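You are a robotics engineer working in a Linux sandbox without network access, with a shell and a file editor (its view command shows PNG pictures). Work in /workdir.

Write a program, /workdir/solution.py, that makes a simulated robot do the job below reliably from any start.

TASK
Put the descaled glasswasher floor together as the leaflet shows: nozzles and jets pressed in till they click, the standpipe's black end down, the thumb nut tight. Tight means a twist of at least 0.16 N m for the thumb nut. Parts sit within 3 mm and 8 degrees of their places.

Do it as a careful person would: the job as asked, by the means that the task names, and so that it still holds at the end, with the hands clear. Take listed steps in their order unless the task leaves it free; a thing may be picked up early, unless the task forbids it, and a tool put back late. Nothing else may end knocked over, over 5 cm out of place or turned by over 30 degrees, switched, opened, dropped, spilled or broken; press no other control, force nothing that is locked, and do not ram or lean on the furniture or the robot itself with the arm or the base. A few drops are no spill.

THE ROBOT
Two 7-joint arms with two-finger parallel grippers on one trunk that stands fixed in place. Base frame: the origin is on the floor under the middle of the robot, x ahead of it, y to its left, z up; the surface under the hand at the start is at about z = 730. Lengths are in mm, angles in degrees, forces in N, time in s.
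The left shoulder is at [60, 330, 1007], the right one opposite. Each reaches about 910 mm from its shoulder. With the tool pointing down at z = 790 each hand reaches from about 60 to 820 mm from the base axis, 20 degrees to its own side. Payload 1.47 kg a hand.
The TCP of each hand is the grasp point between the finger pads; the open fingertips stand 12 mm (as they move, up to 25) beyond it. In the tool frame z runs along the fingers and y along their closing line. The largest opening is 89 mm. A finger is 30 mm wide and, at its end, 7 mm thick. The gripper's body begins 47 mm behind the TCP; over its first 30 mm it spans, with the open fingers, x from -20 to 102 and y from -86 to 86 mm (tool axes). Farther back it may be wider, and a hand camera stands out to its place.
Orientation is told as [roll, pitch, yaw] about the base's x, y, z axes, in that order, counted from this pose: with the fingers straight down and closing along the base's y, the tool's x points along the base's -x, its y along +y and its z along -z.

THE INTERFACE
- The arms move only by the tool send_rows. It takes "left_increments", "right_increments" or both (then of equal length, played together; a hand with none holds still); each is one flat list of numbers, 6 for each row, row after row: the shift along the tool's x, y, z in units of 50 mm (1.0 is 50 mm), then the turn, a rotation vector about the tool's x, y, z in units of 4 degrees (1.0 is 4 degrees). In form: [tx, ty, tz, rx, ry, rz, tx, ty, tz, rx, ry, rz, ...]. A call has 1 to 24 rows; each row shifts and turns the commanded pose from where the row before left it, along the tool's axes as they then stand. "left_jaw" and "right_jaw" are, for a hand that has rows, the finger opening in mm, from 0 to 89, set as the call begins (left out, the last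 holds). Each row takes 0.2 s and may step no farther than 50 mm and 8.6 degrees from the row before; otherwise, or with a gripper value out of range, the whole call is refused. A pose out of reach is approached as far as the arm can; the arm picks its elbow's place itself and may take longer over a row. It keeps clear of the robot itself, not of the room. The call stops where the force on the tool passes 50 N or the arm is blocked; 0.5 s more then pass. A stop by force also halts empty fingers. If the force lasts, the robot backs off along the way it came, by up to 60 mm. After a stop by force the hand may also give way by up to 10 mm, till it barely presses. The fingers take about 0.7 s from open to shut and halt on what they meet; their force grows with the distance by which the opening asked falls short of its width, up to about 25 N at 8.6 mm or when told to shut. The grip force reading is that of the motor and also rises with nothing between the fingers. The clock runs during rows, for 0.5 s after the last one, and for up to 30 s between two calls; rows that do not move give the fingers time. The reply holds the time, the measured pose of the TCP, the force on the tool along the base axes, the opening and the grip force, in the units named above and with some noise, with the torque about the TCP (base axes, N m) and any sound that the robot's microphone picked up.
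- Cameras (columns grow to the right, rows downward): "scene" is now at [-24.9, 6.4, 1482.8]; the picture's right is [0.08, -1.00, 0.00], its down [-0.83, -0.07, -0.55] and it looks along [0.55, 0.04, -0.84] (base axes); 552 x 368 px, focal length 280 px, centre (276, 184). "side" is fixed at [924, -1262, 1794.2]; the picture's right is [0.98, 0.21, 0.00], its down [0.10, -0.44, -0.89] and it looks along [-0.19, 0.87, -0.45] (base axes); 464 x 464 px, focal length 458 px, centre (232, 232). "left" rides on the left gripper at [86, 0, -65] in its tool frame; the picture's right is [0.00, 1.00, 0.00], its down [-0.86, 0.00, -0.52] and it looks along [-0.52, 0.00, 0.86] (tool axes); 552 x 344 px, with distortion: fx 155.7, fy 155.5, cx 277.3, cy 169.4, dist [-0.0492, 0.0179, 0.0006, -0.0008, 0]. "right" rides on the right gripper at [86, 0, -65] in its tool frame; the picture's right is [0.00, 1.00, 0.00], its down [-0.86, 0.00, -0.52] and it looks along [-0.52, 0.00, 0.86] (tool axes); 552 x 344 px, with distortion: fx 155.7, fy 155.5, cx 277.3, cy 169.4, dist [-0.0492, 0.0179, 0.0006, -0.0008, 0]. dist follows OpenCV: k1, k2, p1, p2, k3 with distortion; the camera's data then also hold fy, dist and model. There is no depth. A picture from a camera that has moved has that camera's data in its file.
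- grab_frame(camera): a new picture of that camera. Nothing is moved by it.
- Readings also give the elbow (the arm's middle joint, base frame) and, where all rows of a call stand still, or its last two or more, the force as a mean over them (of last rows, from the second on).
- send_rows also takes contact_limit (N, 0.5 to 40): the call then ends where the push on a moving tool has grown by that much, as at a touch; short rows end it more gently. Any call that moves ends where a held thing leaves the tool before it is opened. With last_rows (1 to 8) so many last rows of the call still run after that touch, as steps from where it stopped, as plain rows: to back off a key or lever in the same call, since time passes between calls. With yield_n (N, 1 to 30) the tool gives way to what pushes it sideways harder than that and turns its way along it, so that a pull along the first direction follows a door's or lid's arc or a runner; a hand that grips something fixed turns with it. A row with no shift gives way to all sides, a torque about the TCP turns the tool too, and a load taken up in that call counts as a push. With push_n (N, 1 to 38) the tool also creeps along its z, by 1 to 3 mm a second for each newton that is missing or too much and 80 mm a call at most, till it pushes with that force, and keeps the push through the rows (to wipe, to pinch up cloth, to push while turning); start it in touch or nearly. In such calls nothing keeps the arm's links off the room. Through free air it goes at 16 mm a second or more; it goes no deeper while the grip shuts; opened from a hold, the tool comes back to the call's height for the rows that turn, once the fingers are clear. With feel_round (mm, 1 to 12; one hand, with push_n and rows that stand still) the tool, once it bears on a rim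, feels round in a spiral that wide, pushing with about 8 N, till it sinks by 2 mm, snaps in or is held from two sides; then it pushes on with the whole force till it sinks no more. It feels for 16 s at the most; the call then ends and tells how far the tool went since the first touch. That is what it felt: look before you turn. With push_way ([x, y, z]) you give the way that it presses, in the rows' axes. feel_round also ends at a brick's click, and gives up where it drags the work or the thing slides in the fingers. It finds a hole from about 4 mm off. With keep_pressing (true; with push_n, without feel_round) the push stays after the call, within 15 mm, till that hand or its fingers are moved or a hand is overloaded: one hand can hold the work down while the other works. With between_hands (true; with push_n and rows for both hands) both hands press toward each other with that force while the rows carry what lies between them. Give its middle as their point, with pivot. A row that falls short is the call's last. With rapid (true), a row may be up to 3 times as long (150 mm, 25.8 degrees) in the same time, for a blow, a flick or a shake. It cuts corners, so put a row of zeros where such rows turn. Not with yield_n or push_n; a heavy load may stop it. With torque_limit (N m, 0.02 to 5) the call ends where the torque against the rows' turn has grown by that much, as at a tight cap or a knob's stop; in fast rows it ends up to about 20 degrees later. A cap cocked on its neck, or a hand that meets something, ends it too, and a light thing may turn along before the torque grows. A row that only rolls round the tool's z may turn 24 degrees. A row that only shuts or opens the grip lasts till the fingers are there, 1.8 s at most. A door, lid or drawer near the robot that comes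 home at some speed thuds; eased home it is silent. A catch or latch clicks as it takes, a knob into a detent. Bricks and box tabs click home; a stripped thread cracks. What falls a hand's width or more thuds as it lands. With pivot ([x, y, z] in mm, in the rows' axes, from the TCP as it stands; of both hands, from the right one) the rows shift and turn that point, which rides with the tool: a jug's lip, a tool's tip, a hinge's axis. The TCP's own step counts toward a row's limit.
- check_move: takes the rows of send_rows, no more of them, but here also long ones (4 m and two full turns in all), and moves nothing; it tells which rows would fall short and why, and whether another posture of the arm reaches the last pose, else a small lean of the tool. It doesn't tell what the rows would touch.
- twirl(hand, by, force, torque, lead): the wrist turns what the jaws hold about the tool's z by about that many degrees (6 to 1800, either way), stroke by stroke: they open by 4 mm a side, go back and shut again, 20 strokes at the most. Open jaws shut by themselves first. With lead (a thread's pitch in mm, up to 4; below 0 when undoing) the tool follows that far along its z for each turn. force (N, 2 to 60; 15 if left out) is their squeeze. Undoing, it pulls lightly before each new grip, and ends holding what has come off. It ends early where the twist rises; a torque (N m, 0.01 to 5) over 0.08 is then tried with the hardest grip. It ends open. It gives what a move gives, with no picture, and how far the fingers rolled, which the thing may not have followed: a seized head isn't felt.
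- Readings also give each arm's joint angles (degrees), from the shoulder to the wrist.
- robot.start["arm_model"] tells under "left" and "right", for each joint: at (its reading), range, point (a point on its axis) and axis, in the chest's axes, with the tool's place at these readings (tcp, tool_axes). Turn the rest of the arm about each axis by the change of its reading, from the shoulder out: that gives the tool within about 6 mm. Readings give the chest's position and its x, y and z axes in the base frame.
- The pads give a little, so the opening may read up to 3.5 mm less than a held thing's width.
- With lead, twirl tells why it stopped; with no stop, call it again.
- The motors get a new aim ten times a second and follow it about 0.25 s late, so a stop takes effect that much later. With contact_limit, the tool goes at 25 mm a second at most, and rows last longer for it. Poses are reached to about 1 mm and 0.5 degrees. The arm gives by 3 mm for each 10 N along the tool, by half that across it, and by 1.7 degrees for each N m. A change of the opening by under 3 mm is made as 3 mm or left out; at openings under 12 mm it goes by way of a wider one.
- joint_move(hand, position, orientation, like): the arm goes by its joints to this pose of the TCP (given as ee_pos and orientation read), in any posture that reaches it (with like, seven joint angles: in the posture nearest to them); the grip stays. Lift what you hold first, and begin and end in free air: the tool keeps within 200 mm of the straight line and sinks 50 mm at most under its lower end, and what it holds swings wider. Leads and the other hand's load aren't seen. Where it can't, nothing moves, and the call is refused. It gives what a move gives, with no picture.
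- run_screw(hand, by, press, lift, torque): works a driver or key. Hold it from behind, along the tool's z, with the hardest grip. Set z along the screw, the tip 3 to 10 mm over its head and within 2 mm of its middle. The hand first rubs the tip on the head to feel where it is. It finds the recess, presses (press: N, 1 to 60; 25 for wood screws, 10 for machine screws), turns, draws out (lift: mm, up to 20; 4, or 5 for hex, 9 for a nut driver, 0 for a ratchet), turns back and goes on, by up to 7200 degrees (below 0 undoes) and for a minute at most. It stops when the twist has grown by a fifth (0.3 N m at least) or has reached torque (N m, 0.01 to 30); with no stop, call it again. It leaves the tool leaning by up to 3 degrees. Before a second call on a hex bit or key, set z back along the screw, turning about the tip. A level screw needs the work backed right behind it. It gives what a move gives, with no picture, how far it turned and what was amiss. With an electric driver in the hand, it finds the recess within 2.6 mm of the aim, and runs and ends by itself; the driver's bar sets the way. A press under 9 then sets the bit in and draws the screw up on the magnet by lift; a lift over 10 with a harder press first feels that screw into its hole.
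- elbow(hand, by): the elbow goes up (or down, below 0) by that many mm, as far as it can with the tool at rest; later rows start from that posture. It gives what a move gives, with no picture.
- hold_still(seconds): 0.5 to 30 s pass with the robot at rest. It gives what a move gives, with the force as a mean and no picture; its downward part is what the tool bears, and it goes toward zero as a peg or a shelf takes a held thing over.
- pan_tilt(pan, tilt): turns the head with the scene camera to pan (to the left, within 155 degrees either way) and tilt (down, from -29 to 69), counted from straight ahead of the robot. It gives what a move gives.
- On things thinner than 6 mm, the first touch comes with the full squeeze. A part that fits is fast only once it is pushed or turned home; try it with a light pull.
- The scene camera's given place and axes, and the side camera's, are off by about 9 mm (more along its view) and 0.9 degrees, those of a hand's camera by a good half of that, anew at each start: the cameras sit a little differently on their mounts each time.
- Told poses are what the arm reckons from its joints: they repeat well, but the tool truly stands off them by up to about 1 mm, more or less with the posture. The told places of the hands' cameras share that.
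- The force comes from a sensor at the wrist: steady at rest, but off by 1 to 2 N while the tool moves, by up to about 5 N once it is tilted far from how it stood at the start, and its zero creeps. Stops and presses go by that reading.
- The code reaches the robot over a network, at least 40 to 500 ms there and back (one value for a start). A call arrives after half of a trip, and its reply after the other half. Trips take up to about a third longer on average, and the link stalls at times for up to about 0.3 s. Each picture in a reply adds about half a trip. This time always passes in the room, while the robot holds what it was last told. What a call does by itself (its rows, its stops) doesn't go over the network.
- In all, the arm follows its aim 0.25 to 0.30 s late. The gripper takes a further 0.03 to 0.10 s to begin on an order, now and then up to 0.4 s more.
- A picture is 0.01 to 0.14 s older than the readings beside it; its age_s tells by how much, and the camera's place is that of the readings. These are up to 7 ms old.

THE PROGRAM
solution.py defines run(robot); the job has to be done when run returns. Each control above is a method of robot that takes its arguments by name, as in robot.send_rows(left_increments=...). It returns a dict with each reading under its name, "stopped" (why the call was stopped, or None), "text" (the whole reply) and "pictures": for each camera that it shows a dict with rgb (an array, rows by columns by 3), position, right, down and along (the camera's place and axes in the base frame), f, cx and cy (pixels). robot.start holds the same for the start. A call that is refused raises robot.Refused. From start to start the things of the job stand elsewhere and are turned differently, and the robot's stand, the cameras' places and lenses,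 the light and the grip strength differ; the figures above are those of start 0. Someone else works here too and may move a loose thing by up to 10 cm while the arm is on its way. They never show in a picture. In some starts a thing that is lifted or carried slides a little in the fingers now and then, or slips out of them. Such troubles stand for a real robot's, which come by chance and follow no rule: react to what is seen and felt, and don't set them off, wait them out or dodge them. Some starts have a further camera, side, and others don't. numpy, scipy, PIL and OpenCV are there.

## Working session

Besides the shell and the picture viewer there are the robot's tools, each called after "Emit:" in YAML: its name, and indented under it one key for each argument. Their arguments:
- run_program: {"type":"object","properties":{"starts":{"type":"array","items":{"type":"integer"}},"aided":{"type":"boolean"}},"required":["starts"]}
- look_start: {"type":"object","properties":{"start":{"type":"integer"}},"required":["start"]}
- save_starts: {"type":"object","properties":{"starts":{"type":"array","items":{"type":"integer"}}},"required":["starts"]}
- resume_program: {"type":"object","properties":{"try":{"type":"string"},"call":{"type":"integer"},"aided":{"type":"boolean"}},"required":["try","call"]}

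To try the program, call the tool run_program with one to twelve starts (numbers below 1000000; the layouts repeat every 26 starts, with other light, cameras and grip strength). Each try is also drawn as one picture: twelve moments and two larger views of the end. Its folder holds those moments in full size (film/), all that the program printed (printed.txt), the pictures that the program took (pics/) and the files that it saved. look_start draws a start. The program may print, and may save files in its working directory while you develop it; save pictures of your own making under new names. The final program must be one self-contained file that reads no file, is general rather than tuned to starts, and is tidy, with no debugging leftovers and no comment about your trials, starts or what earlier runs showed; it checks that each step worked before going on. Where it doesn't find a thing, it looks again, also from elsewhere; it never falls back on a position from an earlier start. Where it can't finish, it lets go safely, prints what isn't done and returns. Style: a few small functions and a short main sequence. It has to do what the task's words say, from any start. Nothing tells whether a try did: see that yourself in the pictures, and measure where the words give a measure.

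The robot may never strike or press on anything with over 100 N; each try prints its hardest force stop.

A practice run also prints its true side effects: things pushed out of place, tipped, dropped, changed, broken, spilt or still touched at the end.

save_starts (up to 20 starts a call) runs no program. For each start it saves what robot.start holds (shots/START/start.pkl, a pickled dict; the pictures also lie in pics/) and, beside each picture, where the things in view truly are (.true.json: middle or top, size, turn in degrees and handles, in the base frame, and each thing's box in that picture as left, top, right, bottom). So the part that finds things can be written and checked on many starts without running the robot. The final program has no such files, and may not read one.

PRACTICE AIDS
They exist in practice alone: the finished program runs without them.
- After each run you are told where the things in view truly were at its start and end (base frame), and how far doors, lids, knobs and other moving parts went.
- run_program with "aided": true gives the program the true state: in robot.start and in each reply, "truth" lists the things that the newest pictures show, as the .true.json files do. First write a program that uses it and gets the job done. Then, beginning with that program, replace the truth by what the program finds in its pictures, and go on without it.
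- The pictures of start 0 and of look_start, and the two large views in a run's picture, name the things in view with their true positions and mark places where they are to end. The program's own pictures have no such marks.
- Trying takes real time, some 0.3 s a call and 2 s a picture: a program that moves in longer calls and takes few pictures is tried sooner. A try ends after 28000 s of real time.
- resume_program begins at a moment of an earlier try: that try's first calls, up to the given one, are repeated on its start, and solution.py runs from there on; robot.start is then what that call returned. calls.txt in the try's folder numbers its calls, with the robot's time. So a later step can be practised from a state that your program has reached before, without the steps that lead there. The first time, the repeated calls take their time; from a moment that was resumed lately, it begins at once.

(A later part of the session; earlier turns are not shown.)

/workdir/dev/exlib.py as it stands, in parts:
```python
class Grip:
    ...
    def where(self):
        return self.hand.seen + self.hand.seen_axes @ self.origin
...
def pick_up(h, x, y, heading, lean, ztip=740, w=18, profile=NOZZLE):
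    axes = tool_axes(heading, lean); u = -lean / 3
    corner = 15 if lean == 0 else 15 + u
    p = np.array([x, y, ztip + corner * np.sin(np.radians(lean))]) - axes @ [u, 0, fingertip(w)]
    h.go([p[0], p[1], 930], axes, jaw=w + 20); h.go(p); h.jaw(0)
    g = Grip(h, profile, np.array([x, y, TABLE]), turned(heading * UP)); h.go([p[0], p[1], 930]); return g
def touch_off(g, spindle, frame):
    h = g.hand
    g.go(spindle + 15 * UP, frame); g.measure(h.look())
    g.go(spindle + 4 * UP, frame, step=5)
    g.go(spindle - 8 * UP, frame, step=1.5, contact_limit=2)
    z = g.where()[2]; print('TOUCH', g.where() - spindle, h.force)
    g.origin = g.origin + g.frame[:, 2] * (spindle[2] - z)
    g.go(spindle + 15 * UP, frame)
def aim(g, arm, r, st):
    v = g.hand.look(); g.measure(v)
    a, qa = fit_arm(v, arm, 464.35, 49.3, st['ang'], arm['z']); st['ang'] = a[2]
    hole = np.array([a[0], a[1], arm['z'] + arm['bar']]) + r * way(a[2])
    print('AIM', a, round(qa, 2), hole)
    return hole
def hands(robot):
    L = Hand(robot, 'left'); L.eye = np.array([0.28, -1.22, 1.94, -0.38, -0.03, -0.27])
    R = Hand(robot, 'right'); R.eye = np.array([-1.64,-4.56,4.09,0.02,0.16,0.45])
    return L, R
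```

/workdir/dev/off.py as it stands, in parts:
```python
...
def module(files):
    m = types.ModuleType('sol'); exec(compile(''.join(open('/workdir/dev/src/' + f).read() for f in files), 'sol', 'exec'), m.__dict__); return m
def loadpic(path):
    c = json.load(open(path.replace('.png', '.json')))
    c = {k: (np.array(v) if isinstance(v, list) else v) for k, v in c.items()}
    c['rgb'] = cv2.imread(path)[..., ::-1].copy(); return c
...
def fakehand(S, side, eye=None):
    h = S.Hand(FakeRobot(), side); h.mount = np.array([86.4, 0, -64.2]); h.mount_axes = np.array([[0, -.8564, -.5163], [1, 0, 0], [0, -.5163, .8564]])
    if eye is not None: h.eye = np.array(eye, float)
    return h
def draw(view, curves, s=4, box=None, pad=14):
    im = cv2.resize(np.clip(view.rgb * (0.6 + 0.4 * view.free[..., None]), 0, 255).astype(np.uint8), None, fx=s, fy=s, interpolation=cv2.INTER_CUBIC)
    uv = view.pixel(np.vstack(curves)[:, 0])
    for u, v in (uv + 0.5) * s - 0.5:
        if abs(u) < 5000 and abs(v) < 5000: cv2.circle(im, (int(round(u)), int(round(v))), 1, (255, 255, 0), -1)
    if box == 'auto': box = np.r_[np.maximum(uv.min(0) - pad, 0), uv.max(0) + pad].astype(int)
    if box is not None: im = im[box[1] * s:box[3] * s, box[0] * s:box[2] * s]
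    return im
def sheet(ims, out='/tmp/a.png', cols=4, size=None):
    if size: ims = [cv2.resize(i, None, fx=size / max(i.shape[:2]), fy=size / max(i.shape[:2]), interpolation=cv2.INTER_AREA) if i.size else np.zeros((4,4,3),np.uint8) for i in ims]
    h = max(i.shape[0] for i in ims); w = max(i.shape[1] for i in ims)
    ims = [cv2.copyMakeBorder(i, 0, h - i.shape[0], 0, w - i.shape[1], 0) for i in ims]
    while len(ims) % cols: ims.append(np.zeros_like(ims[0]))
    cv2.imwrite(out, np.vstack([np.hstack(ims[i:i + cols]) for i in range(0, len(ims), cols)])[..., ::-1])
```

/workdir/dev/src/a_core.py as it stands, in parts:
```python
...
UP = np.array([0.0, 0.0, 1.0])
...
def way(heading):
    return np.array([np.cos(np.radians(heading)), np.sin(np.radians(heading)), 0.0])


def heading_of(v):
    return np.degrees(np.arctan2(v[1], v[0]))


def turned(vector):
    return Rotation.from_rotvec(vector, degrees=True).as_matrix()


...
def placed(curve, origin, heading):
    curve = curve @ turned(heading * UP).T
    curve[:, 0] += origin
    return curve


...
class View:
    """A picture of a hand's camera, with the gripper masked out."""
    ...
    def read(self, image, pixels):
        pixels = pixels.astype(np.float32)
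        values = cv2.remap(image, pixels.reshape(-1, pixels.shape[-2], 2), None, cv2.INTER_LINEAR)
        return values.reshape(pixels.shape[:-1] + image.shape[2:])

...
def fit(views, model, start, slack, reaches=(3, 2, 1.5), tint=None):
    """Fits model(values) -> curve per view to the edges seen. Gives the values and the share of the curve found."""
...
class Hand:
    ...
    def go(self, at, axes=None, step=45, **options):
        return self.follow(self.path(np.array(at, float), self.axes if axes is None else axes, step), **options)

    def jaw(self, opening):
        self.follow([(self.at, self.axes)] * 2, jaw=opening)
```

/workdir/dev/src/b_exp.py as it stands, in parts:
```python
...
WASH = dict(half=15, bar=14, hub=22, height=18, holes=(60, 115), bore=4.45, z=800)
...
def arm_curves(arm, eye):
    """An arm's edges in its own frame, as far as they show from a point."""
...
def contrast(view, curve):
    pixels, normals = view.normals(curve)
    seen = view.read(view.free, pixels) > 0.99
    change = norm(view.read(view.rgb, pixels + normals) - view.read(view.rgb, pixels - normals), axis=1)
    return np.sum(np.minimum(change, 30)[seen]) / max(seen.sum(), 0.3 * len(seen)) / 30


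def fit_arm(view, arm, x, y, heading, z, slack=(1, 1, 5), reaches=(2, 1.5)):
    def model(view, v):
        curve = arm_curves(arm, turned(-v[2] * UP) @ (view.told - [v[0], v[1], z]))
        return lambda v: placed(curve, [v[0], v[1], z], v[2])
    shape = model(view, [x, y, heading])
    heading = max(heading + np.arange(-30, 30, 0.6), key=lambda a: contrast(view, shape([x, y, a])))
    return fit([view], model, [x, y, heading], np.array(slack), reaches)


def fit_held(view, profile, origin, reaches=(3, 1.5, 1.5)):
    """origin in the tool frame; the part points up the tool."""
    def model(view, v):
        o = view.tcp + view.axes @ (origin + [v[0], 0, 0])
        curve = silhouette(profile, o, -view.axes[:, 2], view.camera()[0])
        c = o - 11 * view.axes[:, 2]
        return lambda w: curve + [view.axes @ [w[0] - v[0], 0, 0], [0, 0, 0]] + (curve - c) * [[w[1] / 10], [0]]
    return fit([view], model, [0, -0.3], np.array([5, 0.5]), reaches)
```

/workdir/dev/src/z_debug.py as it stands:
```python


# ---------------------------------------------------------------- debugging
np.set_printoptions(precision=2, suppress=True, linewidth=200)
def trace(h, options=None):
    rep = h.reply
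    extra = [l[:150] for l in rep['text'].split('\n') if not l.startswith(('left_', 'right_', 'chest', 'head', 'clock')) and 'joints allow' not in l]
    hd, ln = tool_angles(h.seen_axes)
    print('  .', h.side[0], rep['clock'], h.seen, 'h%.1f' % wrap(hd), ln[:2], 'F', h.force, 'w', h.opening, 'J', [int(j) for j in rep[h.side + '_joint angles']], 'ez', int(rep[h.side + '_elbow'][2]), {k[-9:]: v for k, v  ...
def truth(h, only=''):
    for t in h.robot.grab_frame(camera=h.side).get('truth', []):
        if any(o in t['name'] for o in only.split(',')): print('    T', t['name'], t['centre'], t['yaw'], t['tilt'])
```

```bash
cd /workdir; grep -E "^(P|AIM|HELD|TOUCH|Trace|  File|[A-Za-z]*Error)" runs/017_start0/printed.txt | cut -c1-110
```

```text
HELD [-0.36 -0.45  0.02] 0.83 [-1.42  0.66 34.6 ]
TOUCH [ 0.35 -0.65 -0.1 ] [0.7 0.4 0. ]
HELD [ 0.33 -0.39 -0.29] 0.9 [-1.09  1.05 34.5 ]
AIM [465.15  49.34  90.47] 0.79 [464.21 164.33 814.  ]
P 115 0 [-2.86  0.4   2.39]
P     0 [-3.44 -1.79 -6.8 ] [1.3  0.29 5.3 ]
P     1 [-3.4  -1.56 -6.8 ] [-0.3 -0.6  4.9]
P     2 [-3.42 -1.79 -6.89] [-2.   -0.08  4.7 ]
P     3 [-2.91 -1.5  -6.89] [-3.    0.02  5.2 ]
P     4 [-2.71 -1.5  -6.99] [-2.9   0.02  4.7 ]
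P     5 [-0.75 -1.15 -7.79] [-2.3  -0.38  3.1 ]
P     6 [-0.65 -0.91 -7.89] [-2.8  -0.38  3.1 ]
P     7 [-0.71 -0.51 -8.09] [-4.4  -0.36  3.1 ]
P     8 [-0.57 -0.94 -8.08] [-6.1   0.05  2.7 ]
HELD [ 0.16  0.38 -0.32] 0.82 [-0.93  0.67 34.5 ]
AIM [464.46  49.4   90.04] 0.78 [464.39 164.4  814.  ]
P 115 0 [-3.51  0.08  1.98]
P     0 [-3.2  -1.27 -7.22] [1.2 0.2 5.3]
P     1 [-3.16 -1.67 -7.22] [-0.4  0.   5.2]
P     2 [-3.28 -2.07 -7.01] [-2.1  0.   4.9]
P     3 [-3.28 -2.07 -7.01] [-2.  -0.1  4.8]
P     4 [-2.48 -1.87 -6.91] [-3.  -0.3  4.6]
P     5 [-0.52 -1.38 -8.51] [-1.5 -0.5  3.2]
P     6 [-0.54 -1.13 -8.51] [-3.  -0.4  3.1]
P     7 [-0.4  -1.22 -8.5 ] [-4.7  0.   2.9]
P     8 [-0.4  -0.92 -8.5 ] [-4.8 -0.3  2.8]
HELD [-0.14 -0.16 -0.23] 0.86 [-1.08  0.82 34.5 ]
AIM [464.32  49.15  89.82] 0.81 [464.67 164.15 814.  ]
P 115 0.7 [-3.57  0.2   1.79]
P     0 [-3.23 -0.72 -7.11] [0.9 0.3 5.4]
P     1 [-3.28 -1.18 -7.2 ] [-0.5 -0.   5.1]
P     2 [-3.34 -1.57 -6.9 ] [-2.1  -0.01  4.8 ]
P     3 [-3.24 -1.57 -6.9 ] [-2.1  -0.21  4.8 ]
P     4 [-2.54 -1.37 -7.1 ] [-2.8  -0.11  4.6 ]
P     5 [-0.48 -1.11 -8.  ] [-1.3 -0.4  2.7]
P     6 [-0.44 -0.71 -8.2 ] [-2.7  -0.41  3.2 ]
P     7 [-0.4  -0.5  -8.29] [-4.5  -0.51  2.7 ]
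P     8 [-0.4  -0.4  -8.29] [-4.5  -0.21  2.8 ]
HELD [-0.06 -0.06 -0.22] 0.86 [-1.14  0.88 34.5 ]
AIM [464.28  49.04  89.8 ] 0.78 [464.68 164.04 814.  ]
P 115 -0.7 [-3.12 -1.13  1.4 ]
P     0 [-2.97 -2.35 -7.2 ] [0.9 0.4 5.1]
P     1 [-2.97 -2.51 -7.2 ] [0.7 0.1 5.1]
P     2 [-2.93 -2.71 -7.2 ] [-0.7  0.1  5.1]
P     3 [-2.89 -2.8  -7.19] [-2.3   0.09  4.8 ]
P     4 [-2.29 -2.6  -6.99] [-2.9  -0.11  4.7 ]
P     5 [-0.33 -2.34 -8.1 ] [-2.2  -0.21  2.9 ]
P     6 [-0.39 -1.93 -8.29] [-3.2  -0.41  2.9 ]
P     7 [-0.25 -2.02 -8.29] [-4.7   0.08  2.9 ]
P     8 [-0.25 -2.12 -8.29] [-4.8  -0.02  3.1 ]
HELD [ 0.    0.1  -0.24] 0.86 [-1.13  0.78 34.5 ]
AIM [464.26  49.18  89.24] 0.79 [465.78 164.17 814.  ]
P 115 1.4 [-3.35  1.25  1.29]
P     0 [-3.3  -0.13 -7.21] [1.4  0.12 6.  ]
P     1 [-3.26 -0.22 -7.21] [-0.4   0.19  5.3 ]
P     2 [-3.21 -0.42 -7.2 ] [-2.1   0.07  4.9 ]
P     3 [-3.21 -0.42 -7.2 ] [-1.9   0.07  4.8 ]
P     4 [-2.61 -0.61 -7.  ] [-2.8  -0.14  4.9 ]
P     5 [-0.46 -0.13 -8.  ] [-1.39 -0.52  2.9 ]
P     6 [-0.42  0.28 -8.2 ] [-2.9  -0.24  3.  ]
P     7 [-0.18  0.48 -8.29] [-4.29 -0.56  2.9 ]
P     8 [-0.18  0.29 -8.29] [-4.6  -0.16  2.9 ]
HELD [-0.07  0.08 -0.29] 0.86 [-1.2  0.7 34.5]
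AIM [464.27  49.2   89.59] 0.81 [465.09 164.2  814.  ]
P 115 -1.4 [-3.47 -1.45  1.49]
P     0 [-3.32 -2.97 -7.01] [1.   0.41 5.3 ]
P     1 [-3.38 -3.43 -7.01] [-0.5  0.3  5.2]
P     2 [-3.38 -3.53 -7.01] [-0.5  0.1  5.1]
P     3 [-3.33 -3.52 -7.01] [-2.2   0.18  4.9 ]
P     4 [-2.59 -3.41 -7.2 ] [-3.1   0.18  4.7 ]
P     5 [-1.79 -3.41 -7.2 ] [-3.    0.08  4.7 ]
P     6 [-0.93 -3.3  -7.31] [-3.1   0.18  4.7 ]
P     7 [-0.14 -3.1  -7.41] [-3.2   0.28  4.9 ]
P     8 [ 0.96 -2.99 -7.31] [-3.4   0.08  4.8 ]
HELD [-0.01  0.07 -0.34] 0.86 [-1.21  0.63 34.5 ]
AIM [464.33  49.18  89.43] 0.8 [465.48 164.18 814.  ]
P 115 0 [-2.79 -0.15  1.08]
P     0 [-2.64 -1.47 -7.12] [0.7  0.11 5.3 ]
P     1 [-2.64 -1.83 -7.22] [0.8  0.31 5.6 ]
P     2 [-2.59 -2.23 -7.31] [-0.7   0.29  5.5 ]
P     3 [-2.55 -2.32 -7.31] [-2.1   0.08  5.3 ]
P     4 [-1.91 -2.21 -7.31] [-3.1  -0.03  5.  ]
P     5 [-1.75 -2.21 -7.31] [-3.    0.07  5.  ]
P     6 [-0.15 -1.64 -8.31] [-3.2  -0.13  3.9 ]
P     7 [-0.12 -1.3  -8.21] [-4.6  -0.15  3.4 ]
P     8 [-0.22 -0.94 -8.4 ] [-4.5  -0.05  3.2 ]
HELD [-0.05  0.03 -0.32] 0.9 [-1.26  0.6  34.5 ]
AIM [464.34  49.12  89.24] 0.81 [465.87 164.11 814.  ]
P 115 0 [-3.7  -0.33  1.28]
P     0 [-3.54 -1.65 -7.32] [0.9  0.11 5.6 ]
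P     1 [-3.5  -1.91 -7.42] [-0.6   0.19  5.5 ]
P     2 [-3.46 -1.9  -7.41] [-2.4  -0.03  5.1 ]
P     3 [-3.46 -1.9  -7.41] [-2.2  -0.13  5.1 ]
P     4 [-2.92 -1.79 -7.31] [-3.1   0.06  5.  ]
P     5 [-2.02 -1.48 -7.11] [-3.2  -0.14  4.8 ]
P     6 [-0.1  -1.2  -8.91] [-2.4  -0.23  3.9 ]
P     7 [-0.16 -1.4  -8.91] [-3.2   0.06  3.6 ]
P     8 [-0.02 -0.99 -8.91] [-4.8   0.14  3.2 ]
HELD [-0.02 -0.04 -0.32] 0.82 [-1.28  0.64 34.5 ]
AIM [464.32  49.29  89.12] 0.77 [465.24 109.28 814.  ]
P 60 0 [-3.01  0.32  1.39]
P     0 [-2.69 -0.79 -3.22] [1.89 0.93 7.3 ]
P     1 [-2.75 -1.15 -3.22] [1.69 0.53 7.  ]
P     2 [-2.81 -1.35 -3.21] [0.19 0.4  6.9 ]
P     3 [-2.76 -1.55 -3.11] [-1.3   0.18  6.5 ]
P     4 [-2.72 -1.54 -3.1 ] [-2.9  -0.24  6.1 ]
P     5 [-2.72 -1.44 -3.1 ] [-2.8  -0.04  6.1 ]
P     6 [-1.99 -1.33 -3.1 ] [-3.4  -0.25  5.7 ]
P     7 [-0.47 -0.65 -4.41] [-2.7   0.06  4.1 ]
P     8 [-0.53 -0.75 -4.5 ] [-3.51  0.65  4.6 ]
HELD [-0.05  0.08 -0.31] 0.81 [-1.33  0.56 34.5 ]
AIM [464.21  49.4   88.74] 0.81 [465.53 109.38 814.  ]
P 60 0 [-2.91  0.05  1.28]
P     0 [-2.65 -1.16 -3.12] [1.88 1.04 7.  ]
P     1 [-2.75 -1.42 -3.12] [1.89 0.54 6.9 ]
P     2 [-2.7  -1.61 -3.12] [0.48 0.71 6.9 ]
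P     3 [-2.55 -1.91 -3.21] [-1.21  0.47  6.3 ]
P     4 [-2.51 -1.86 -3.21] [-2.8   0.14  5.8 ]
P     5 [-2.07 -1.95 -3.11] [-3.4  -0.07  5.7 ]
P     6 [-0.07 -0.89 -4.41] [-2.8   0.14  3.9 ]
P     7 [-0.07 -0.89 -4.41] [-2.7   0.04  4.  ]
P     8 [-0.13 -1.09 -4.51] [-3.61  0.62  4.4 ]
HELD [-0.   -0.11 -0.28] 0.86 [-1.33  0.67 34.5 ]
AIM [463.51  49.07  87.09] 0.43 [466.56 108.99 814.  ]
P 60 0.7 [-2.95  0.16  1.48]
P     0 [-2.84 -0.38 -3.13] [1.55 0.98 6.8 ]
P     1 [-2.94 -0.68 -3.12] [0.06 0.7  6.6 ]
P     2 [-2.94 -0.84 -3.12] [-0.02  0.4   6.6 ]
P     3 [-2.89 -0.93 -3.12] [-1.62  0.32  6.2 ]
P     4 [-2.75 -0.82 -3.11] [-3.01  0.05  5.9 ]
P     5 [-1.76 -0.67 -3.01] [-3.4  -0.17  5.2 ]
P     6 [-1.75 -0.81 -3.11] [-3.26  1.14  6.2 ]
P     7 [ 0.08 -0.12 -4.72] [-2.91  0.15  3.8 ]
P     8 [ 0.13 -0.31 -4.81] [-3.93  0.5   4.4 ]
HELD [-0.11 -0.06 -0.25] 0.62 [-1.43  0.73 34.5 ]
AIM [464.31  49.53  88.44] 0.74 [465.94 109.51 814.  ]
P 60 -0.7 [-3.06 -1.11  1.89]
P     0 [-2.91 -2.31 -3.21] [1.68 0.75 7.4 ]
P     1 [-2.95 -2.61 -3.21] [0.29 0.51 7.4 ]
P     2 [-2.91 -2.76 -3.21] [-1.41  0.26  7.  ]
P     3 [-2.81 -2.86 -3.21] [-1.2   0.17  6.7 ]
P     4 [-2.77 -2.75 -3.2 ] [-2.7   0.03  6.4 ]
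P     5 [-0.72 -2.14 -4.8 ] [-2.39 -0.37  3.9 ]
P     6 [-0.83 -1.98 -5.  ] [-2.3  -0.16  4.  ]
P     7 [-0.79 -1.88 -5.  ] [-3.9  -0.21  3.3 ]
P     8 [-0.65 -1.78 -5.  ] [-6.   -0.06  2.7 ]
HELD [-0.01  0.1  -0.26] 0.82 [-1.45  0.63 34.5 ]
AIM [463.65  49.84  85.81] 0.43 [468.04 109.68 814.  ]
P 60 1.4 [-3.39  1.16  1.48]
P     0 [-2.72  0.03 -3.22] [1.12 1.08 7.2 ]
P     1 [-2.66 -0.26 -3.22] [0.16 0.51 7.1 ]
P     2 [-2.7  -0.46 -3.32] [-1.42  0.2   6.7 ]
P     3 [-2.61 -0.51 -3.32] [-1.41  0.1   6.7 ]
P     4 [-2.63 -0.51 -3.31] [-2.89 -0.21  6.3 ]
P     5 [-0.65  0.19 -4.72] [-2.56 -0.69  3.3 ]
P     6 [-0.66  0.46 -4.81] [-3.78 -0.38  2.8 ]
P     7 [-0.61  0.36 -4.81] [-3.8  -0.18  3.  ]
P     8 [-0.58  0.48 -4.8 ] [-5.27 -0.59  2.4 ]
HELD [-0.09  0.03 -0.3 ] 0.82 [-1.54  0.59 34.5 ]
AIM [463.41  49.91  85.63] 0.44 [467.98 109.74 814.  ]
P 60 -1.4 [-2.33 -0.92  1.78]
P     0 [-2.52 -2.56 -3.12] [1.71 1.23 7.7 ]
P     1 [-2.56 -2.92 -3.22] [0.13 0.91 7.5 ]
P     2 [-2.54 -3.12 -3.22] [0.06 0.51 7.3 ]
P     3 [-2.59 -3.32 -3.32] [-1.43  0.39  7.  ]
P     4 [-2.55 -3.36 -3.32] [-3.01 -0.03  6.8 ]
P     5 [-2.02 -3.12 -3.31] [-3.8  -0.19  6.2 ]
P     6 [-1.26 -2.66 -3.11] [-3.69 -0.28  6.3 ]
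P     7 [-0.53 -2.84 -3.41] [-3.96  0.6   6.7 ]
P     8 [-0.04 -2.87 -3.41] [-3.98 -0.4   6.2 ]
```

```bash
cd /workdir/dev; cat >> exlib.py <<'E'
def insert(g, arm, r, st, heading_off=-90):
    h = g.hand; top = arm['z'] + arm['bar']
    def frames():
        u = way(st['ang']) * np.sign(r); t = np.cross(UP, u)
        return u, t, turned(3 * t) @ turned((st['ang'] + heading_off) * UP)
    p = np.array([464.35, 49.3, top]) + r * way(st['ang'])
    u, t, frame = frames()
    g.go(np.r_[p[:2], 885], frame)
    for off in (0, 0.8, -0.8, 0):
        g.go(p + 12 * UP, frame)
        p = aim(g, arm, r, st); u, t, frame = frames(); B = np.array([u, t, UP])
        q = p - 3 * u + off * t
        g.go(q + 2 * UP, frame, step=8); f0 = h.force
        print('P', r, off, B @ (g.where() - p))
        out = way(heading_of(p - h.shoulder))
        cmd = q - (2.5 + 0.06 * abs(r)) * UP - 0.9 * out
        g.go(cmd, frame, step=2.5); z0 = g.where()[2]
        found = False
        for k in range(12):
            e, f = B @ (g.where() - p), B @ (h.force - f0)
            print('P    ', k, e, f)
            if g.where()[2] < z0 - 0.6 and -f[0] > f[2]: found = True; break
            if e[0] > 2: break
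            cmd = cmd + (0.8 if k else 2.0) * u
            g.go(cmd, frame)
        if found:
            for k in range(16):
                f = h.force - f0
                cmd = cmd + 0.4 * (f @ u) * u - (1.2 * UP + 0.4 * out if k else 0)
                g.go(cmd, frame)
                snap = 'snap' in h.reply['text']
                print('P  press', k, B @ (g.where() - p), B @ (h.force - f0), snap)
                if snap or h.force[2] - f0[2] > 22: break
            if snap:
                g.go(np.r_[g.where()[:2], top - 8], frame, step=3); print('P  up', B @ (g.where() - p), B @ (h.force - f0))
                h.jaw(h.opening + 10); h.go(np.r_[h.at[:2], 940]); return True
        h.go(h.at + 16 * UP, step=5)
    return False
E
cat > ex14.py <<'E'
def run(robot):
    L, R = hands(robot)
    st = dict(ang=90); spindle = np.array([464.35, 49.3, 868])
    for xy, hd, lean, r in (((439.4, 532.3), 0, 0, 115), ((596.5, 523.5), 20, 30, -115), ((309.5, 502.5), 30, 0, -60)):
        g = pick_up(L, *xy, hd, lean)
        g.go([400, 200, 890], np.eye(3)); g.go(spindle + 22 * UP, np.eye(3))
        touch_off(g, spindle, np.eye(3))
        if not insert(g, WASH, r, st): return
        truth(L, 'wash')
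E
cat src/a_core.py src/b_exp.py src/z_debug.py exlib.py ex14.py > ../solution.py
```

```text
(no output)
```

Emit:
resume_program:
  try: "007_start0"
  call: 92
  aided: true

```text
start 0: the program ran to its end; ended at 302 s after 98 calls; force stops 0; side effects: gw nozzle3 is still touched; picture: runs/018_start0/film.png
truly, at the start (base frame, mm): glasswasher floor middle [465.0, 50.0, 799.0], turned -90.0 degrees; filter cup middle [341.0, -155.0, 750.0], turned -20.0 degrees; strainer lid middle [313.0, -319.0, 741.0], turned 163.0 degrees; filter cup middle [644.0, -157.0, 750.0], turned -60.0 degrees; strainer lid middle [592.0, -375.0, 741.0], turned 153.0 degrees; standpipe middle [507.0, -170.0, 759.0], turned 11.0 degrees; bearing bush middle [663.0, -34.0, 737.0], turned 78.0 degrees; wash arm middle [472.0, 266.0, 739.0], turned -3.0 degrees; spacer middle [399.0, -237.0, 737.0], turned 19.0 degrees; rinse arm middle [482.0, 343.0, 738.0], turned 1.0 degrees; thrust washer middle [622.0, -298.0, 734.0], turned -62.0 degrees; wash nozzle middle [440.0, 533.0, 740.0], turned 162.0 degrees; wash nozzle middle [619.0, 470.0, 740.0], turned 173.0 degrees; wash nozzle middle [310.0, 503.0, 740.0], turned -26.0 degrees; wash nozzle middle [597.0, 524.0, 740.0], turned -41.0 degrees; rinse jet middle [314.0, 362.0, 737.0], turned -102.0 degrees
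truly, at the end (base frame, mm): glasswasher floor middle [465.0, 50.0, 799.0], turned -90.0 degrees; filter cup middle [379.0, 150.0, 757.0], turned -19.0 degrees; strainer lid middle [379.0, 150.0, 781.0], turned 163.0 degrees; filter cup middle [380.0, -51.0, 757.0], turned -60.0 degrees; strainer lid middle [379.0, -51.0, 781.0], turned 155.0 degrees; standpipe middle [550.0, -40.0, 766.0], turned 12.0 degrees; wash arm middle [465.0, 50.0, 809.0], turned -89.0 degrees; spacer middle [399.0, -237.0, 737.0], turned 19.0 degrees; rinse arm middle [482.0, 343.0, 738.0], turned 1.0 degrees; thrust washer middle [622.0, -298.0, 734.0], turned -62.0 degrees; wash nozzle middle [463.0, 165.0, 816.0], turned 163.0 degrees; wash nozzle middle [619.0, 470.0, 740.0], turned 173.0 degrees; wash nozzle middle [310.0, 503.0, 740.0], turned -26.0 degrees; wash nozzle middle [467.0, -66.0, 831.0], turned -60.0 degrees; rinse jet middle [314.0, 362.0, 737.0], turned -102.0 degrees; rinse jet middle [653.0, 241.0, 737.0], turned 62.0 degrees
 3 [-1.27 -0.53 -7.31] [-3.8   0.44  6.3 ]
  . l 284.5 [461.  -65.8 845.4] h0.3 [  3.61 -29.9 ] F [1.5 4.7 6.4] w 17.7 J [2, 31, 54, 115, -72, 53, 101] ez 1241  
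P     4 [-0.47 -0.31 -7.42] [-4.1   0.34  6.9 ]
  . l 285.6 [460.9 -66.  845.3] h0.3 [  3.61 -29.9 ] F [1.5 4.3 5.7] w 17.7 J [2, 31, 54, 115, -72, 53, 101] ez 1241  
P     5 [-0.27 -0.41 -7.52] [-3.7   0.34  6.2 ]
  . l 286.6 [460.5 -67.7 845.5] h0.3 [  3.61 -29.9 ] F [1.6 3.3 4.1] w 17.7 J [3, 31, 54, 115, -72, 53, 101] ez 1241  
P     6 [ 1.43 -0.83 -7.32] [-2.7   0.43  4.6 ]
  . l 287.6 [461.  -68.3 845.3] h0.3 [  3.61 -29.9 ] F [1.  4.3 5.9] w 17.7 J [3, 31, 54, 115, -72, 53, 101] ez 1240  
P     7 [ 2.03 -0.33 -7.52] [-3.7  -0.16  6.4 ]
  . l 289.2 [459.9 -69.3 858.9] h0.2 [  3.3 -29.7] F [ 1.2  0.8 -0.5] w 17.7 J [1, 30, 57, 115, -70, 54, 99] ez 1243  
  . l 290.2 [460.4 -66.2 863.9] h0.1 [  3.25 -29.71] F [ 1.4  0.6 -0.4] w 17.7 J [0, 29, 57, 115, -70, 53, 99] ez 1246  
HELD [-0.2   0.64 -0.18] 0.98 [-16.15   0.86  35.47]
AIM [464.11  51.25  91.31] 0.57 [466.73 -63.72 814.  ]
  . l 292.1 [462.4 -62.2 854.2] h0.6 [  3.51 -29.68] F [ 1.2  0.8 -0.3] w 17.7 J [0, 30, 56, 116, -71, 53, 100] ez 1244  
P -115 0 [-2.82 -0.72  1.4 ]
  . l 293.9 [462.7 -62.  845.8] h0.7 [  3.56 -29.87] F [1.3 2.2 4.6] w 17.7 J [1, 31, 55, 116, -72, 52, 101] ez 1242  
P     0 [-3.01 -0.28 -6.99] [-1.4   0.13  4.9 ]
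  . l 294.9 [463.  -63.4 845.6] h0.7 [  3.82 -29.97] F [0.9 4.1 5.1] w 17.7 J [2, 31, 55, 115, -72, 53, 101] ez 1241  
P     1 [-1.78  0.05 -7.18] [-3.31 -0.22  5.4 ]
  . l 295.9 [463.2 -63.4 845.5] h0.8 [  3.77 -29.97] F [1.3 3.8 5.3] w 17.7 J [2, 31, 55, 115, -72, 53, 101] ez 1241  
P     2 [-1.72  0.25 -7.28] [-3.    0.17  5.6 ]
  . l 296.9 [463.5 -64.4 845.5] h0.8 [  3.77 -29.87] F [1.2 4.  5.4] w 17.7 J [2, 31, 55, 115, -72, 53, 101] ez 1240  
P     3 [-0.72  0.46 -7.29] [-3.2   0.07  5.7 ]
  . l 298.0 [463.3 -65.5 845.5] h0.7 [  3.72 -29.98] F [1.3 4.1 5.6] w 17.7 J [2, 31, 55, 115, -72, 53, 101] ez 1240  
P     4 [ 0.38  0.31 -7.28] [-3.3   0.18  5.9 ]
  . l 299.0 [463.3 -65.8 845.6] h0.7 [  3.72 -29.88] F [1.2 3.6 4.2] w 17.7 J [2, 31, 55, 115, -72, 53, 101] ez 1240  
P     5 [ 0.68  0.23 -7.19] [-2.8   0.06  4.5 ]
  . l 300.0 [462.9 -67.6 844. ] h0.8 [  3.66 -29.77] F [0.9 2.5 3.4] w 18.0 J [2, 32, 55, 115, -72, 53, 101] ez 1239  
P     6 [ 2.53 -0.28 -8.8 ] [-1.71 -0.26  3.7 ]
  . l 301.6 [462.2 -67.4 859.4] h0.6 [  3.51 -29.78] F [ 1.2  0.7 -0.7] w 18.0 J [1, 30, 56, 115, -70, 53, 99] ez 1244
```

```bash
cd /workdir; grep -E "^(P|AIM|HELD|TOUCH|Trace|  File|[A-Za-z]*Error|    T)" runs/018_start0/printed.txt | cut -c1-110
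```

```text
HELD [-0.35 -0.5  -0.01] 0.83 [-1.41  0.71 34.6 ]
TOUCH [ 0.5  -0.44  0.1 ] [0.5 0.4 0.3]
HELD [ 0.15 -0.14 -0.27] 0.86 [-1.26  0.86 34.7 ]
AIM [464.92  49.6   90.45] 0.79 [464.02 164.6  814.  ]
P 115 0 [-2.86  0.15  1.59]
P     0 [-2.83 -0.53 -6.71] [-0.7   0.31  4.8 ]
P     1 [-2.95 -0.73 -7.  ] [-2.3   0.02  4.4 ]
P     2 [-0.93 -0.29 -8.11] [-1.6  -0.19  3.  ]
P     3 [-0.88  0.12 -8.3 ] [-3.   -0.38  3.2 ]
P     4 [-0.74  0.02 -8.4 ] [-4.6   0.14  3.3 ]
P  press 0 [-0.82  0.21 -8.41] [-1.9  -0.19  3.4 ] False
P  press 1 [-0.92  0.25 -9.01] [-1.4  -0.19  4.5 ] False
P  press 2 [-0.96  0.21 -9.31] [0.  0.2 5.1] False
P  press 3 [-1.36  0.06 -9.61] [ 0.5 -0.3  6.4] False
P  press 4 [ -1.32   0.09 -10.01] [-0.7   0.11  7.8 ] False
P  press 5 [ -0.92  -0.17 -11.01] [-0.7   0.21  8.6 ] False
P  press 6 [ -0.92  -0.03 -11.41] [-0.4 -0.4  9.3] False
P  press 7 [ -1.02   0.17 -12.11] [-0.1 -0.1 11. ] False
P  press 8 [ -1.02   0.07 -12.31] [ 0.   0.1 11.5] False
P  press 9 [ -1.28   0.51 -12.81] [ 0.2 -0.4 12.9] False
P  press 10 [ -1.37   1.67 -16.01] [-0.5 -0.5 10.1] True
P  up [-0.48  2.33 -8.91] [-0.1  0.2 -0.3]
    T glasswasher floor [465.0, 50.0, 799.0] -90.0 0
    T wash arm [465.0, 50.0, 809.0] -89.0 0
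    T thrust washer [622.0, -298.0, 734.0] -62.0 0
    T wash nozzle [463.0, 165.0, 816.0] 163.0 2
    T wash nozzle [619.0, 470.0, 740.0] 173.0 180
    T wash nozzle [310.0, 503.0, 740.0] -26.0 0
    T wash nozzle [597.0, 524.0, 740.0] -41.0 0
HELD [ 0.1  -0.15 -0.44] 0.91 [-16.05   0.68  35.52]
TOUCH [0.64 0.91 0.01] [1.1 0.6 0.1]
HELD [ 0.73 -0.3   0.56] 0.8 [-15.43   0.99  35.89]
AIM [464.    51.03  90.81] 0.52 [465.62 -63.95 814.  ]
P -115 0 [-2.63 -1.32  1.38]
P     0 [-3.17 -0.77 -6.99] [-1.6   0.22  5.9 ]
P     1 [-2.75 -0.25 -6.99] [-3.9  -0.05  6.8 ]
P     2 [-2.75 -0.05 -7.09] [-3.9   0.05  6.8 ]
P     3 [-1.36 -0.3  -7.18] [-4.4  -0.04  7.1 ]
P     4 [-0.75  0.12 -7.39] [-3.5  -0.25  6.8 ]
P     5 [-0.25  0.18 -7.48] [-3.8   0.25  6.5 ]
P     6 [ 1.71 -0.15 -7.28] [-3.4   0.15  6.1 ]
P     7 [ 1.71 -0.11 -7.39] [-3.2   0.34  6.  ]
P     8 [ 2.31  0.15 -7.38] [-3.7   0.35  5.8 ]
HELD [0.03 0.11 0.54] 0.54 [-15.4    0.88  35.9 ]
AIM [464.22  50.74  91.45] 0.55 [467.12 -64.22 814.  ]
P -115 0.8 [-2.72 -0.14  1.59]
P     0 [-2.85 -0.1  -6.79] [0.01 0.5  4.5 ]
P     1 [-2.43  0.68 -6.89] [-2.92 -0.63  5.8 ]
P     2 [-2.37  1.08 -6.98] [-3.61 -0.51  6.4 ]
P     3 [-0.78  0.74 -7.48] [-3.81 -0.2   6.4 ]
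P     4 [ 0.39  0.91 -7.29] [-3.51 -0.31  6.7 ]
P     5 [ 0.39  1.01 -7.29] [-3.2   0.08  6.5 ]
P     6 [ 2.29  0.3  -9.  ] [-1.29  0.43  3.4 ]
HELD [-0.66 -0.62  0.12] 0.91 [-15.98   1.5   35.57]
AIM [464.    49.54  90.61] 0.61 [465.21 -65.45 814.  ]
P -115 -0.8 [-2.59 -1.52  1.66]
P     0 [-2.65 -1.18 -6.92] [-1.7  -0.28  5.8 ]
P     1 [-2.67 -0.98 -7.12] [-3.3  -0.07  6.7 ]
P     2 [-1.77 -0.39 -7.22] [-3.1  -0.07  5.1 ]
P     3 [-1.27 -0.53 -7.31] [-3.8   0.44  6.3 ]
P     4 [-0.47 -0.31 -7.42] [-4.1   0.34  6.9 ]
P     5 [-0.27 -0.41 -7.52] [-3.7   0.34  6.2 ]
P     6 [ 1.43 -0.83 -7.32] [-2.7   0.43  4.6 ]
P     7 [ 2.03 -0.33 -7.52] [-3.7  -0.16  6.4 ]
HELD [-0.2   0.64 -0.18] 0.98 [-16.15   0.86  35.47]
AIM [464.11  51.25  91.31] 0.57 [466.73 -63.72 814.  ]
P -115 0 [-2.82 -0.72  1.4 ]
P     0 [-3.01 -0.28 -6.99] [-1.4   0.13  4.9 ]
P     1 [-1.78  0.05 -7.18] [-3.31 -0.22  5.4 ]
P     2 [-1.72  0.25 -7.28] [-3.    0.17  5.6 ]
P     3 [-0.72  0.46 -7.29] [-3.2   0.07  5.7 ]
P     4 [ 0.38  0.31 -7.28] [-3.3   0.18  5.9 ]
P     5 [ 0.68  0.23 -7.19] [-2.8   0.06  4.5 ]
P     6 [ 2.53 -0.28 -8.8 ] [-1.71 -0.26  3.7 ]
```

```bash
cd /workdir/dev; ls ../runs/018_start0/pics/*.png | tr '\n' ' '; cat > t10.py <<'E'
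from off import *
S=module(['a_core.py','b_exp.py'])
h=fakehand(S,'left',[0.28,-1.22,1.94,-0.38,-0.03,-0.27])
fs=sorted(glob.glob('/workdir/runs/018_start0/pics/*left.png'))[-6:]
fs=[fs[0]]+fs[2:4]+sorted(glob.glob('/workdir/runs/017_start0/pics/*left.png'))[-4:-3]
ims=[]
for f in fs:
    v=S.View(loadpic(f),h,18)
    a,q=S.fit_arm(v,S.WASH,464.35,49.3,89,800); print(a,q)
    c=S.placed(S.arm_curves(S.WASH,S.turned(-a[2]*S.UP)@(v.told-[a[0],a[1],800])),[a[0],a[1],800],a[2])
    ims.append(draw(v,[c],s=3,box=(20,60,530,300)))
sheet(ims,cols=1)
E
rm -f /tmp/a.png; python t10.py
```

```text
../runs/018_start0/pics/119_left.png ../runs/018_start0/pics/121_left.png ../runs/018_start0/pics/123_right.png ../runs/018_start0/pics/133_left.png ../runs/018_start0/pics/139_left.png ../runs/018_start0/pics/162_left.png ../runs/018_start0/pics/171_left.png ../runs/018_start0/pics/178_left.png ../runs/018_start0/pics/192_left.png ../runs/018_start0/pics/204_left.png ../runs/018_start0/pics/217_left.png [464.63991032  50.59579187  90.91402068] 0.714998530340462
[464.06764669  51.02147348  90.85883343] 0.5007703400257846
[464.31821307  50.75621308  91.52255522] 0.5209012158224614
[463.53207859  49.09918549  87.10243681] 0.4284553534194818
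```

View /tmp/a.png

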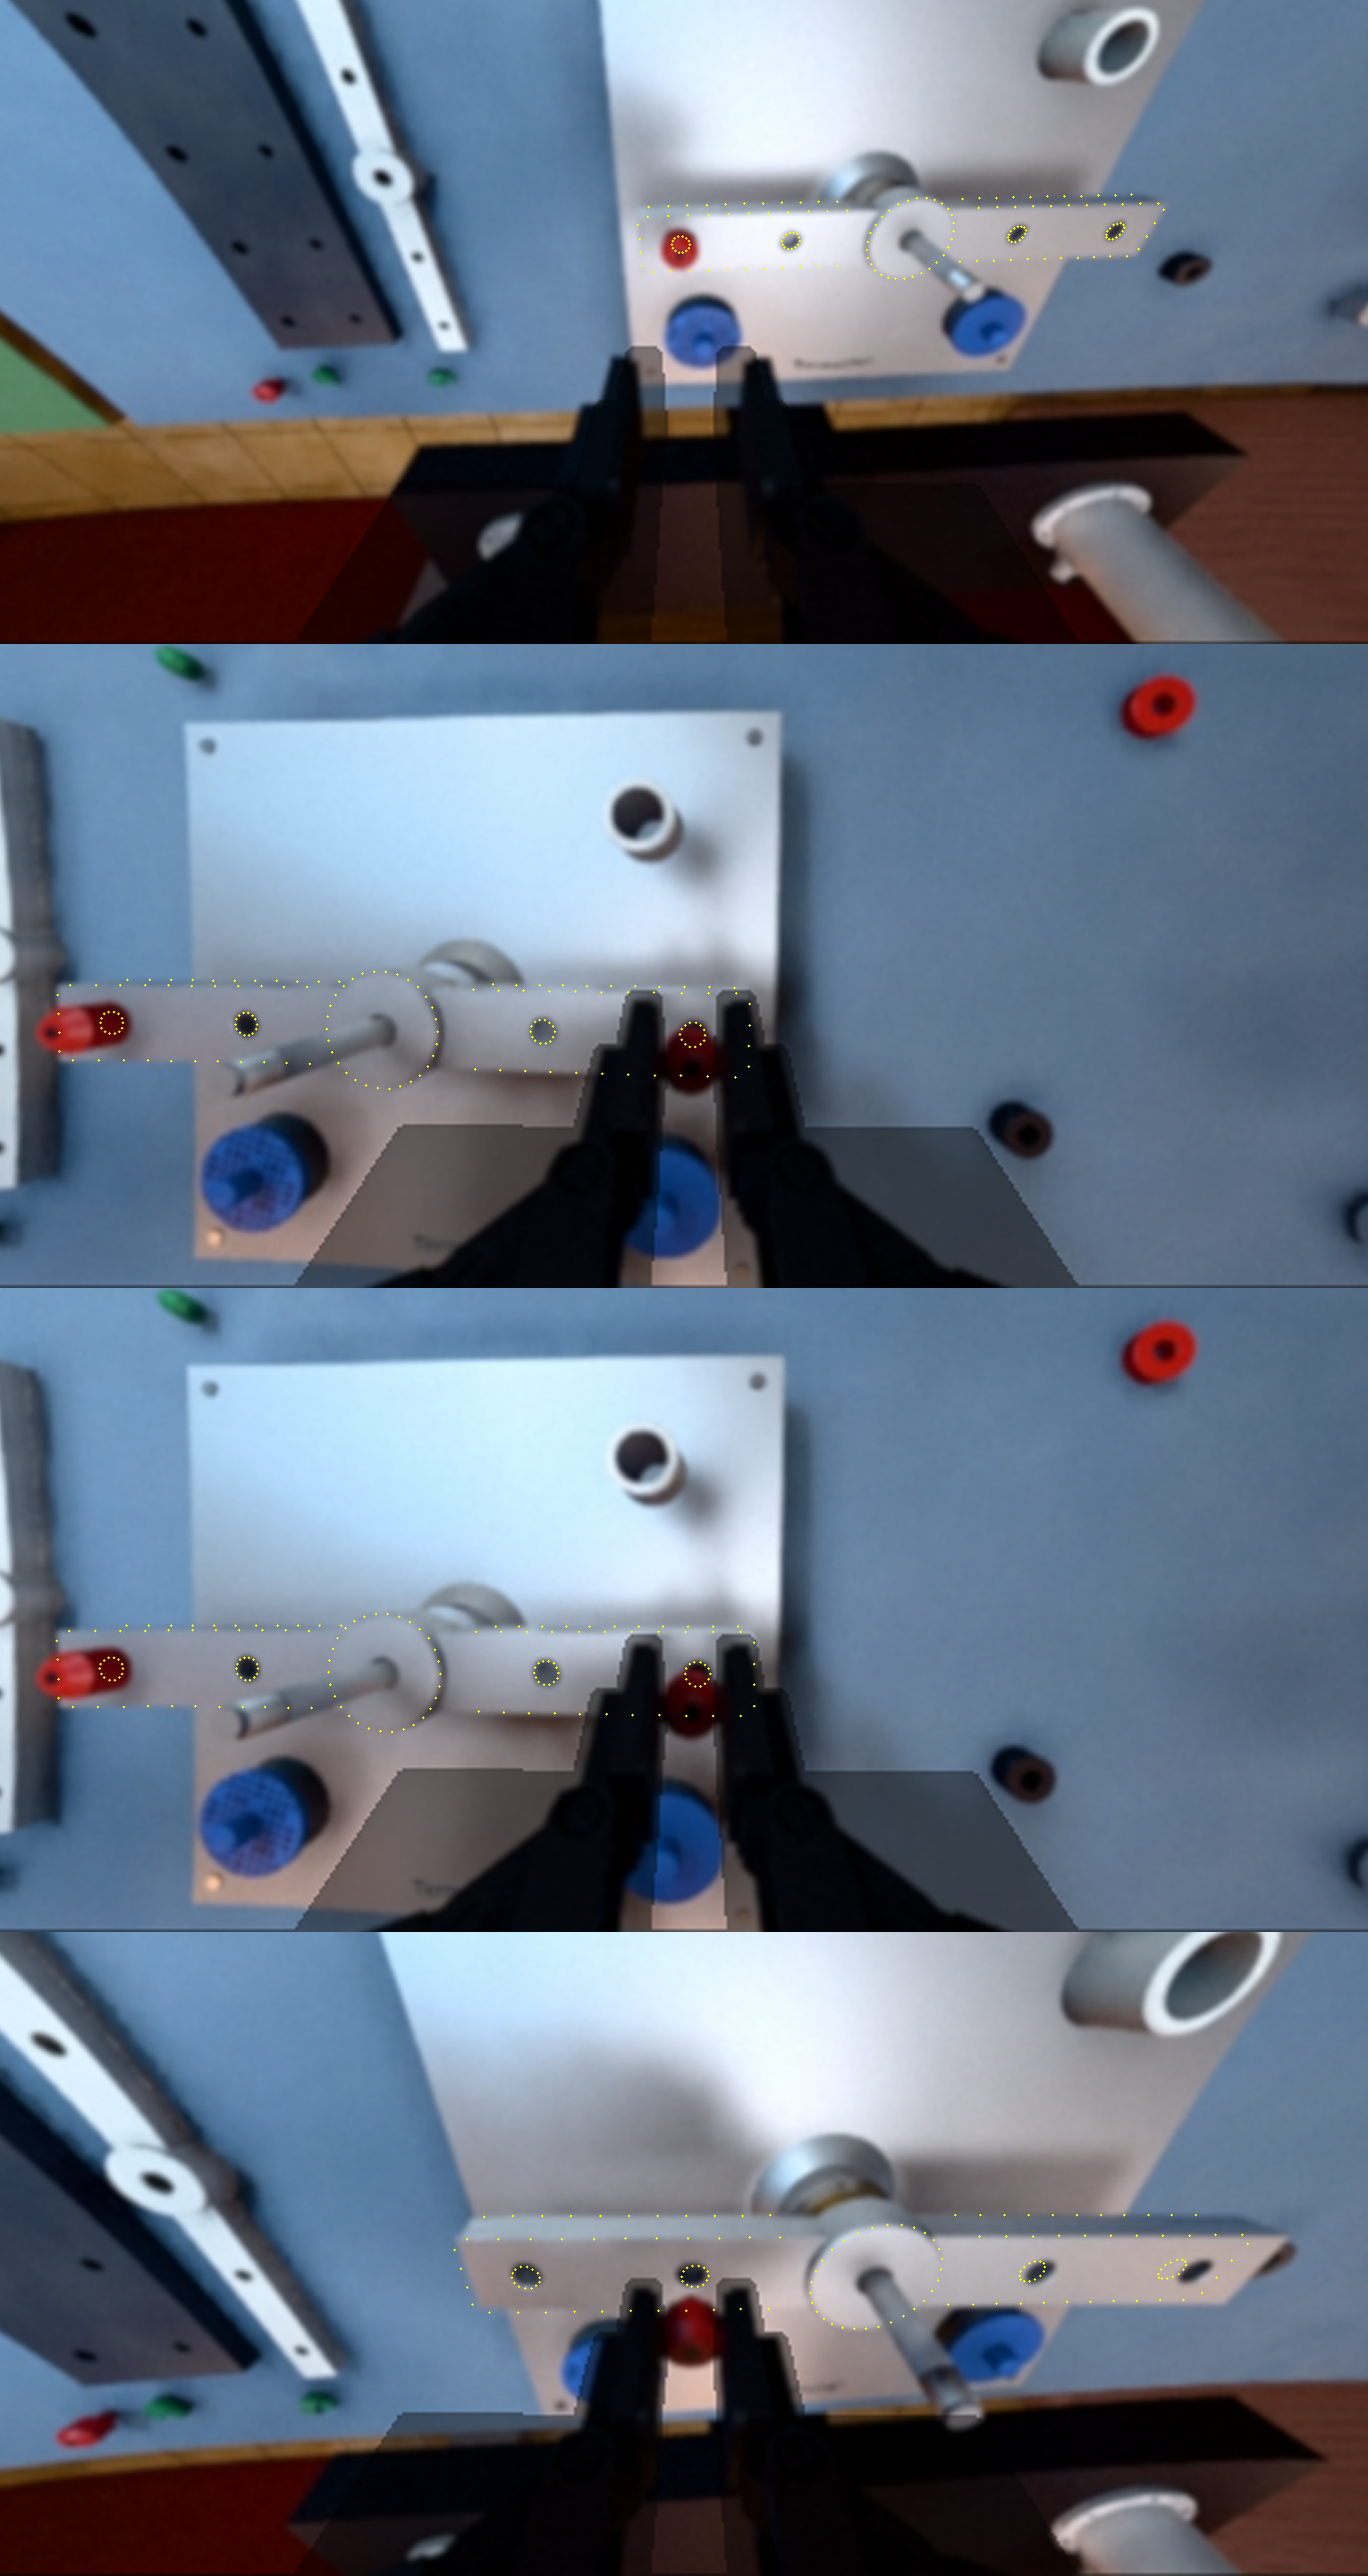

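```bash
cd /workdir/dev; python - <<'E'
s=open('src/b_exp.py').read()
a=s.index('def fit_arm'); b=s.index('def fit_held')
s=s[:a]+'''def arm_pose(x, y, z, heading, tip):
    """Origin and axes of an arm that tips about its hub."""
    axes = turned(heading * UP) @ turned([0, tip, 0])
    return np.array([x, y, z + 9 + 0.25 * abs(tip)]) - 9 * axes[:, 2], axes


def moved(curve, origin, axes):
    return curve @ axes.T + [origin, [0, 0, 0]]


def fit_arm(views, arm, x, y, heading, z, slack=(0.7, 0.7, 5, 3), reaches=(2, 1.5, 1.5), span=12):
    def model(view, v):
        curve = arm_curves(arm, turned(-v[2] * UP) @ (view.told - [v[0], v[1], z]))
        return lambda v: moved(curve, *arm_pose(v[0], v[1], z, v[2], v[3]))
    shapes = [model(view, [x, y, heading]) for view in views]
    start = max(([x, y, heading + a, tip] for a in np.arange(-span, span, 0.6) for tip in np.arange(-4, 4.1, 0.5)),
                key=lambda v: sum(contrast(view, shape(v)) for view, shape in zip(views, shapes)))
    return fit(views, model, start, np.array(slack), reaches)


'''+s[b:]
open('src/b_exp.py','w').write(s)
E
cat > t10.py <<'E'
from off import *
import time
np.set_printoptions(precision=2, suppress=True)
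S=module(['a_core.py','b_exp.py'])
h=fakehand(S,'left',[0.28,-1.22,1.94,-0.38,-0.03,-0.27])
fs=sorted(glob.glob('/workdir/runs/018_start0/pics/*left.png'))[2:]+sorted(glob.glob('/workdir/runs/017_start0/pics/*left.png'))[2:]
ims=[]
for f in fs:
    v=S.View(loadpic(f),h,18); t=time.time()
    a,q=S.fit_arm([v],S.WASH,464.35,49.3,89,800); print(f[-20:],v.tcp,a,round(q,2),round(time.time()-t,2))
    c=S.moved(S.arm_curves(S.WASH,S.turned(-a[2]*S.UP)@(v.told-[a[0],a[1],800])),*S.arm_pose(a[0],a[1],800,a[2],a[3]))
    ims.append(draw(v,[c],s=3,box=(20,130,530,250)))
sheet([ims[i] for i in (4,5,6,19)],cols=1)
E
rm -f /tmp/a.png; python t10.py
```

```text
t0/pics/133_left.png [465.95  50.77 917.23] [465.07  49.93  90.38  -0.1 ] 0.8 0.12
t0/pics/139_left.png [464.81 167.12 861.06] [464.99  49.76  90.65   0.3 ] 0.85 0.13
t0/pics/162_left.png [462.63 166.78 940.83] [464.64  50.76  90.97   0.17] 0.71 0.12
t0/pics/171_left.png [460.47  50.57 921.47] [464.43  50.95  90.91   0.35] 0.62 0.12
t0/pics/178_left.png [460.48 -66.02 864.8 ] [464.1   50.8   91.03   0.74] 0.48 0.12
t0/pics/192_left.png [459.98 -64.5  864.21] [464.28  50.54  91.77   1.12] 0.48 0.12
t0/pics/204_left.png [461.17 -65.31 864.73] [464.14  49.44  90.96   1.05] 0.54 0.13
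t0/pics/217_left.png [459.97 -65.97 864.51] [464.18  51.19  91.43   0.2 ] 0.51 0.13
t0/pics/130_left.png [465.84  50.15 916.85] [464.91  49.7   90.31  -0.25] 0.83 0.13
t0/pics/137_left.png [465.4  167.58 861.04] [465.18  49.63  90.63   0.28] 0.83 0.12
t0/pics/151_left.png [465.13 167.67 861.32] [464.51  49.48  90.19   0.25] 0.85 0.13
t0/pics/165_left.png [464.88 167.37 860.48] [464.36  49.28  89.97   0.23] 0.85 0.13
t0/pics/180_left.png [464.88 167.57 860.29] [464.36  49.29  89.99   0.26] 0.82 0.12
t0/pics/194_left.png [465.38 167.16 860.09] [464.32  49.3   89.39   0.21] 0.83 0.12
t0/pics/208_left.png [466.35 167.08 860.41] [464.34  49.37  89.72   0.24] 0.83 0.12
t0/pics/222_left.png [466.36 167.07 860.09] [464.39  49.31  89.56   0.22] 0.82 0.13
t0/pics/235_left.png [466.45 167.08 860.41] [464.37  49.34  89.38   0.24] 0.86 0.12
t0/pics/250_left.png [466.11 111.98 860.07] [464.39  49.79  89.31   0.31] 0.81 0.12
t0/pics/264_left.png [466.   112.41 860.29] [464.31  49.68  88.91   0.25] 0.83 0.17
t0/pics/278_left.png [466.02 113.07 860.76] [464.12  50.35  88.86   2.85] 0.81 0.12
t0/pics/292_left.png [467.85 112.18 860.8 ] [464.39  50.06  88.74   0.4 ] 0.81 0.13
t0/pics/305_left.png [467.44 112.5  860.54] [464.39  50.1   87.77   3.1 ] 0.8 0.12
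t0/pics/319_left.png [469.51 112.67 860.88] [464.09  50.15  87.56   3.07] 0.85 0.12
```

```bash
cd /workdir/dev; rm -f /tmp/a.png; python -c "
from off import *
ims=[cv2.imread(glob.glob(f'/workdir/shots/{s}/pics/*scene.png')[0])[...,::-1] for s in (1,3,6,7,8,9,13,14,15,18,22,23)]
sheet(ims,cols=3)
"
```

```text
(no output)
```

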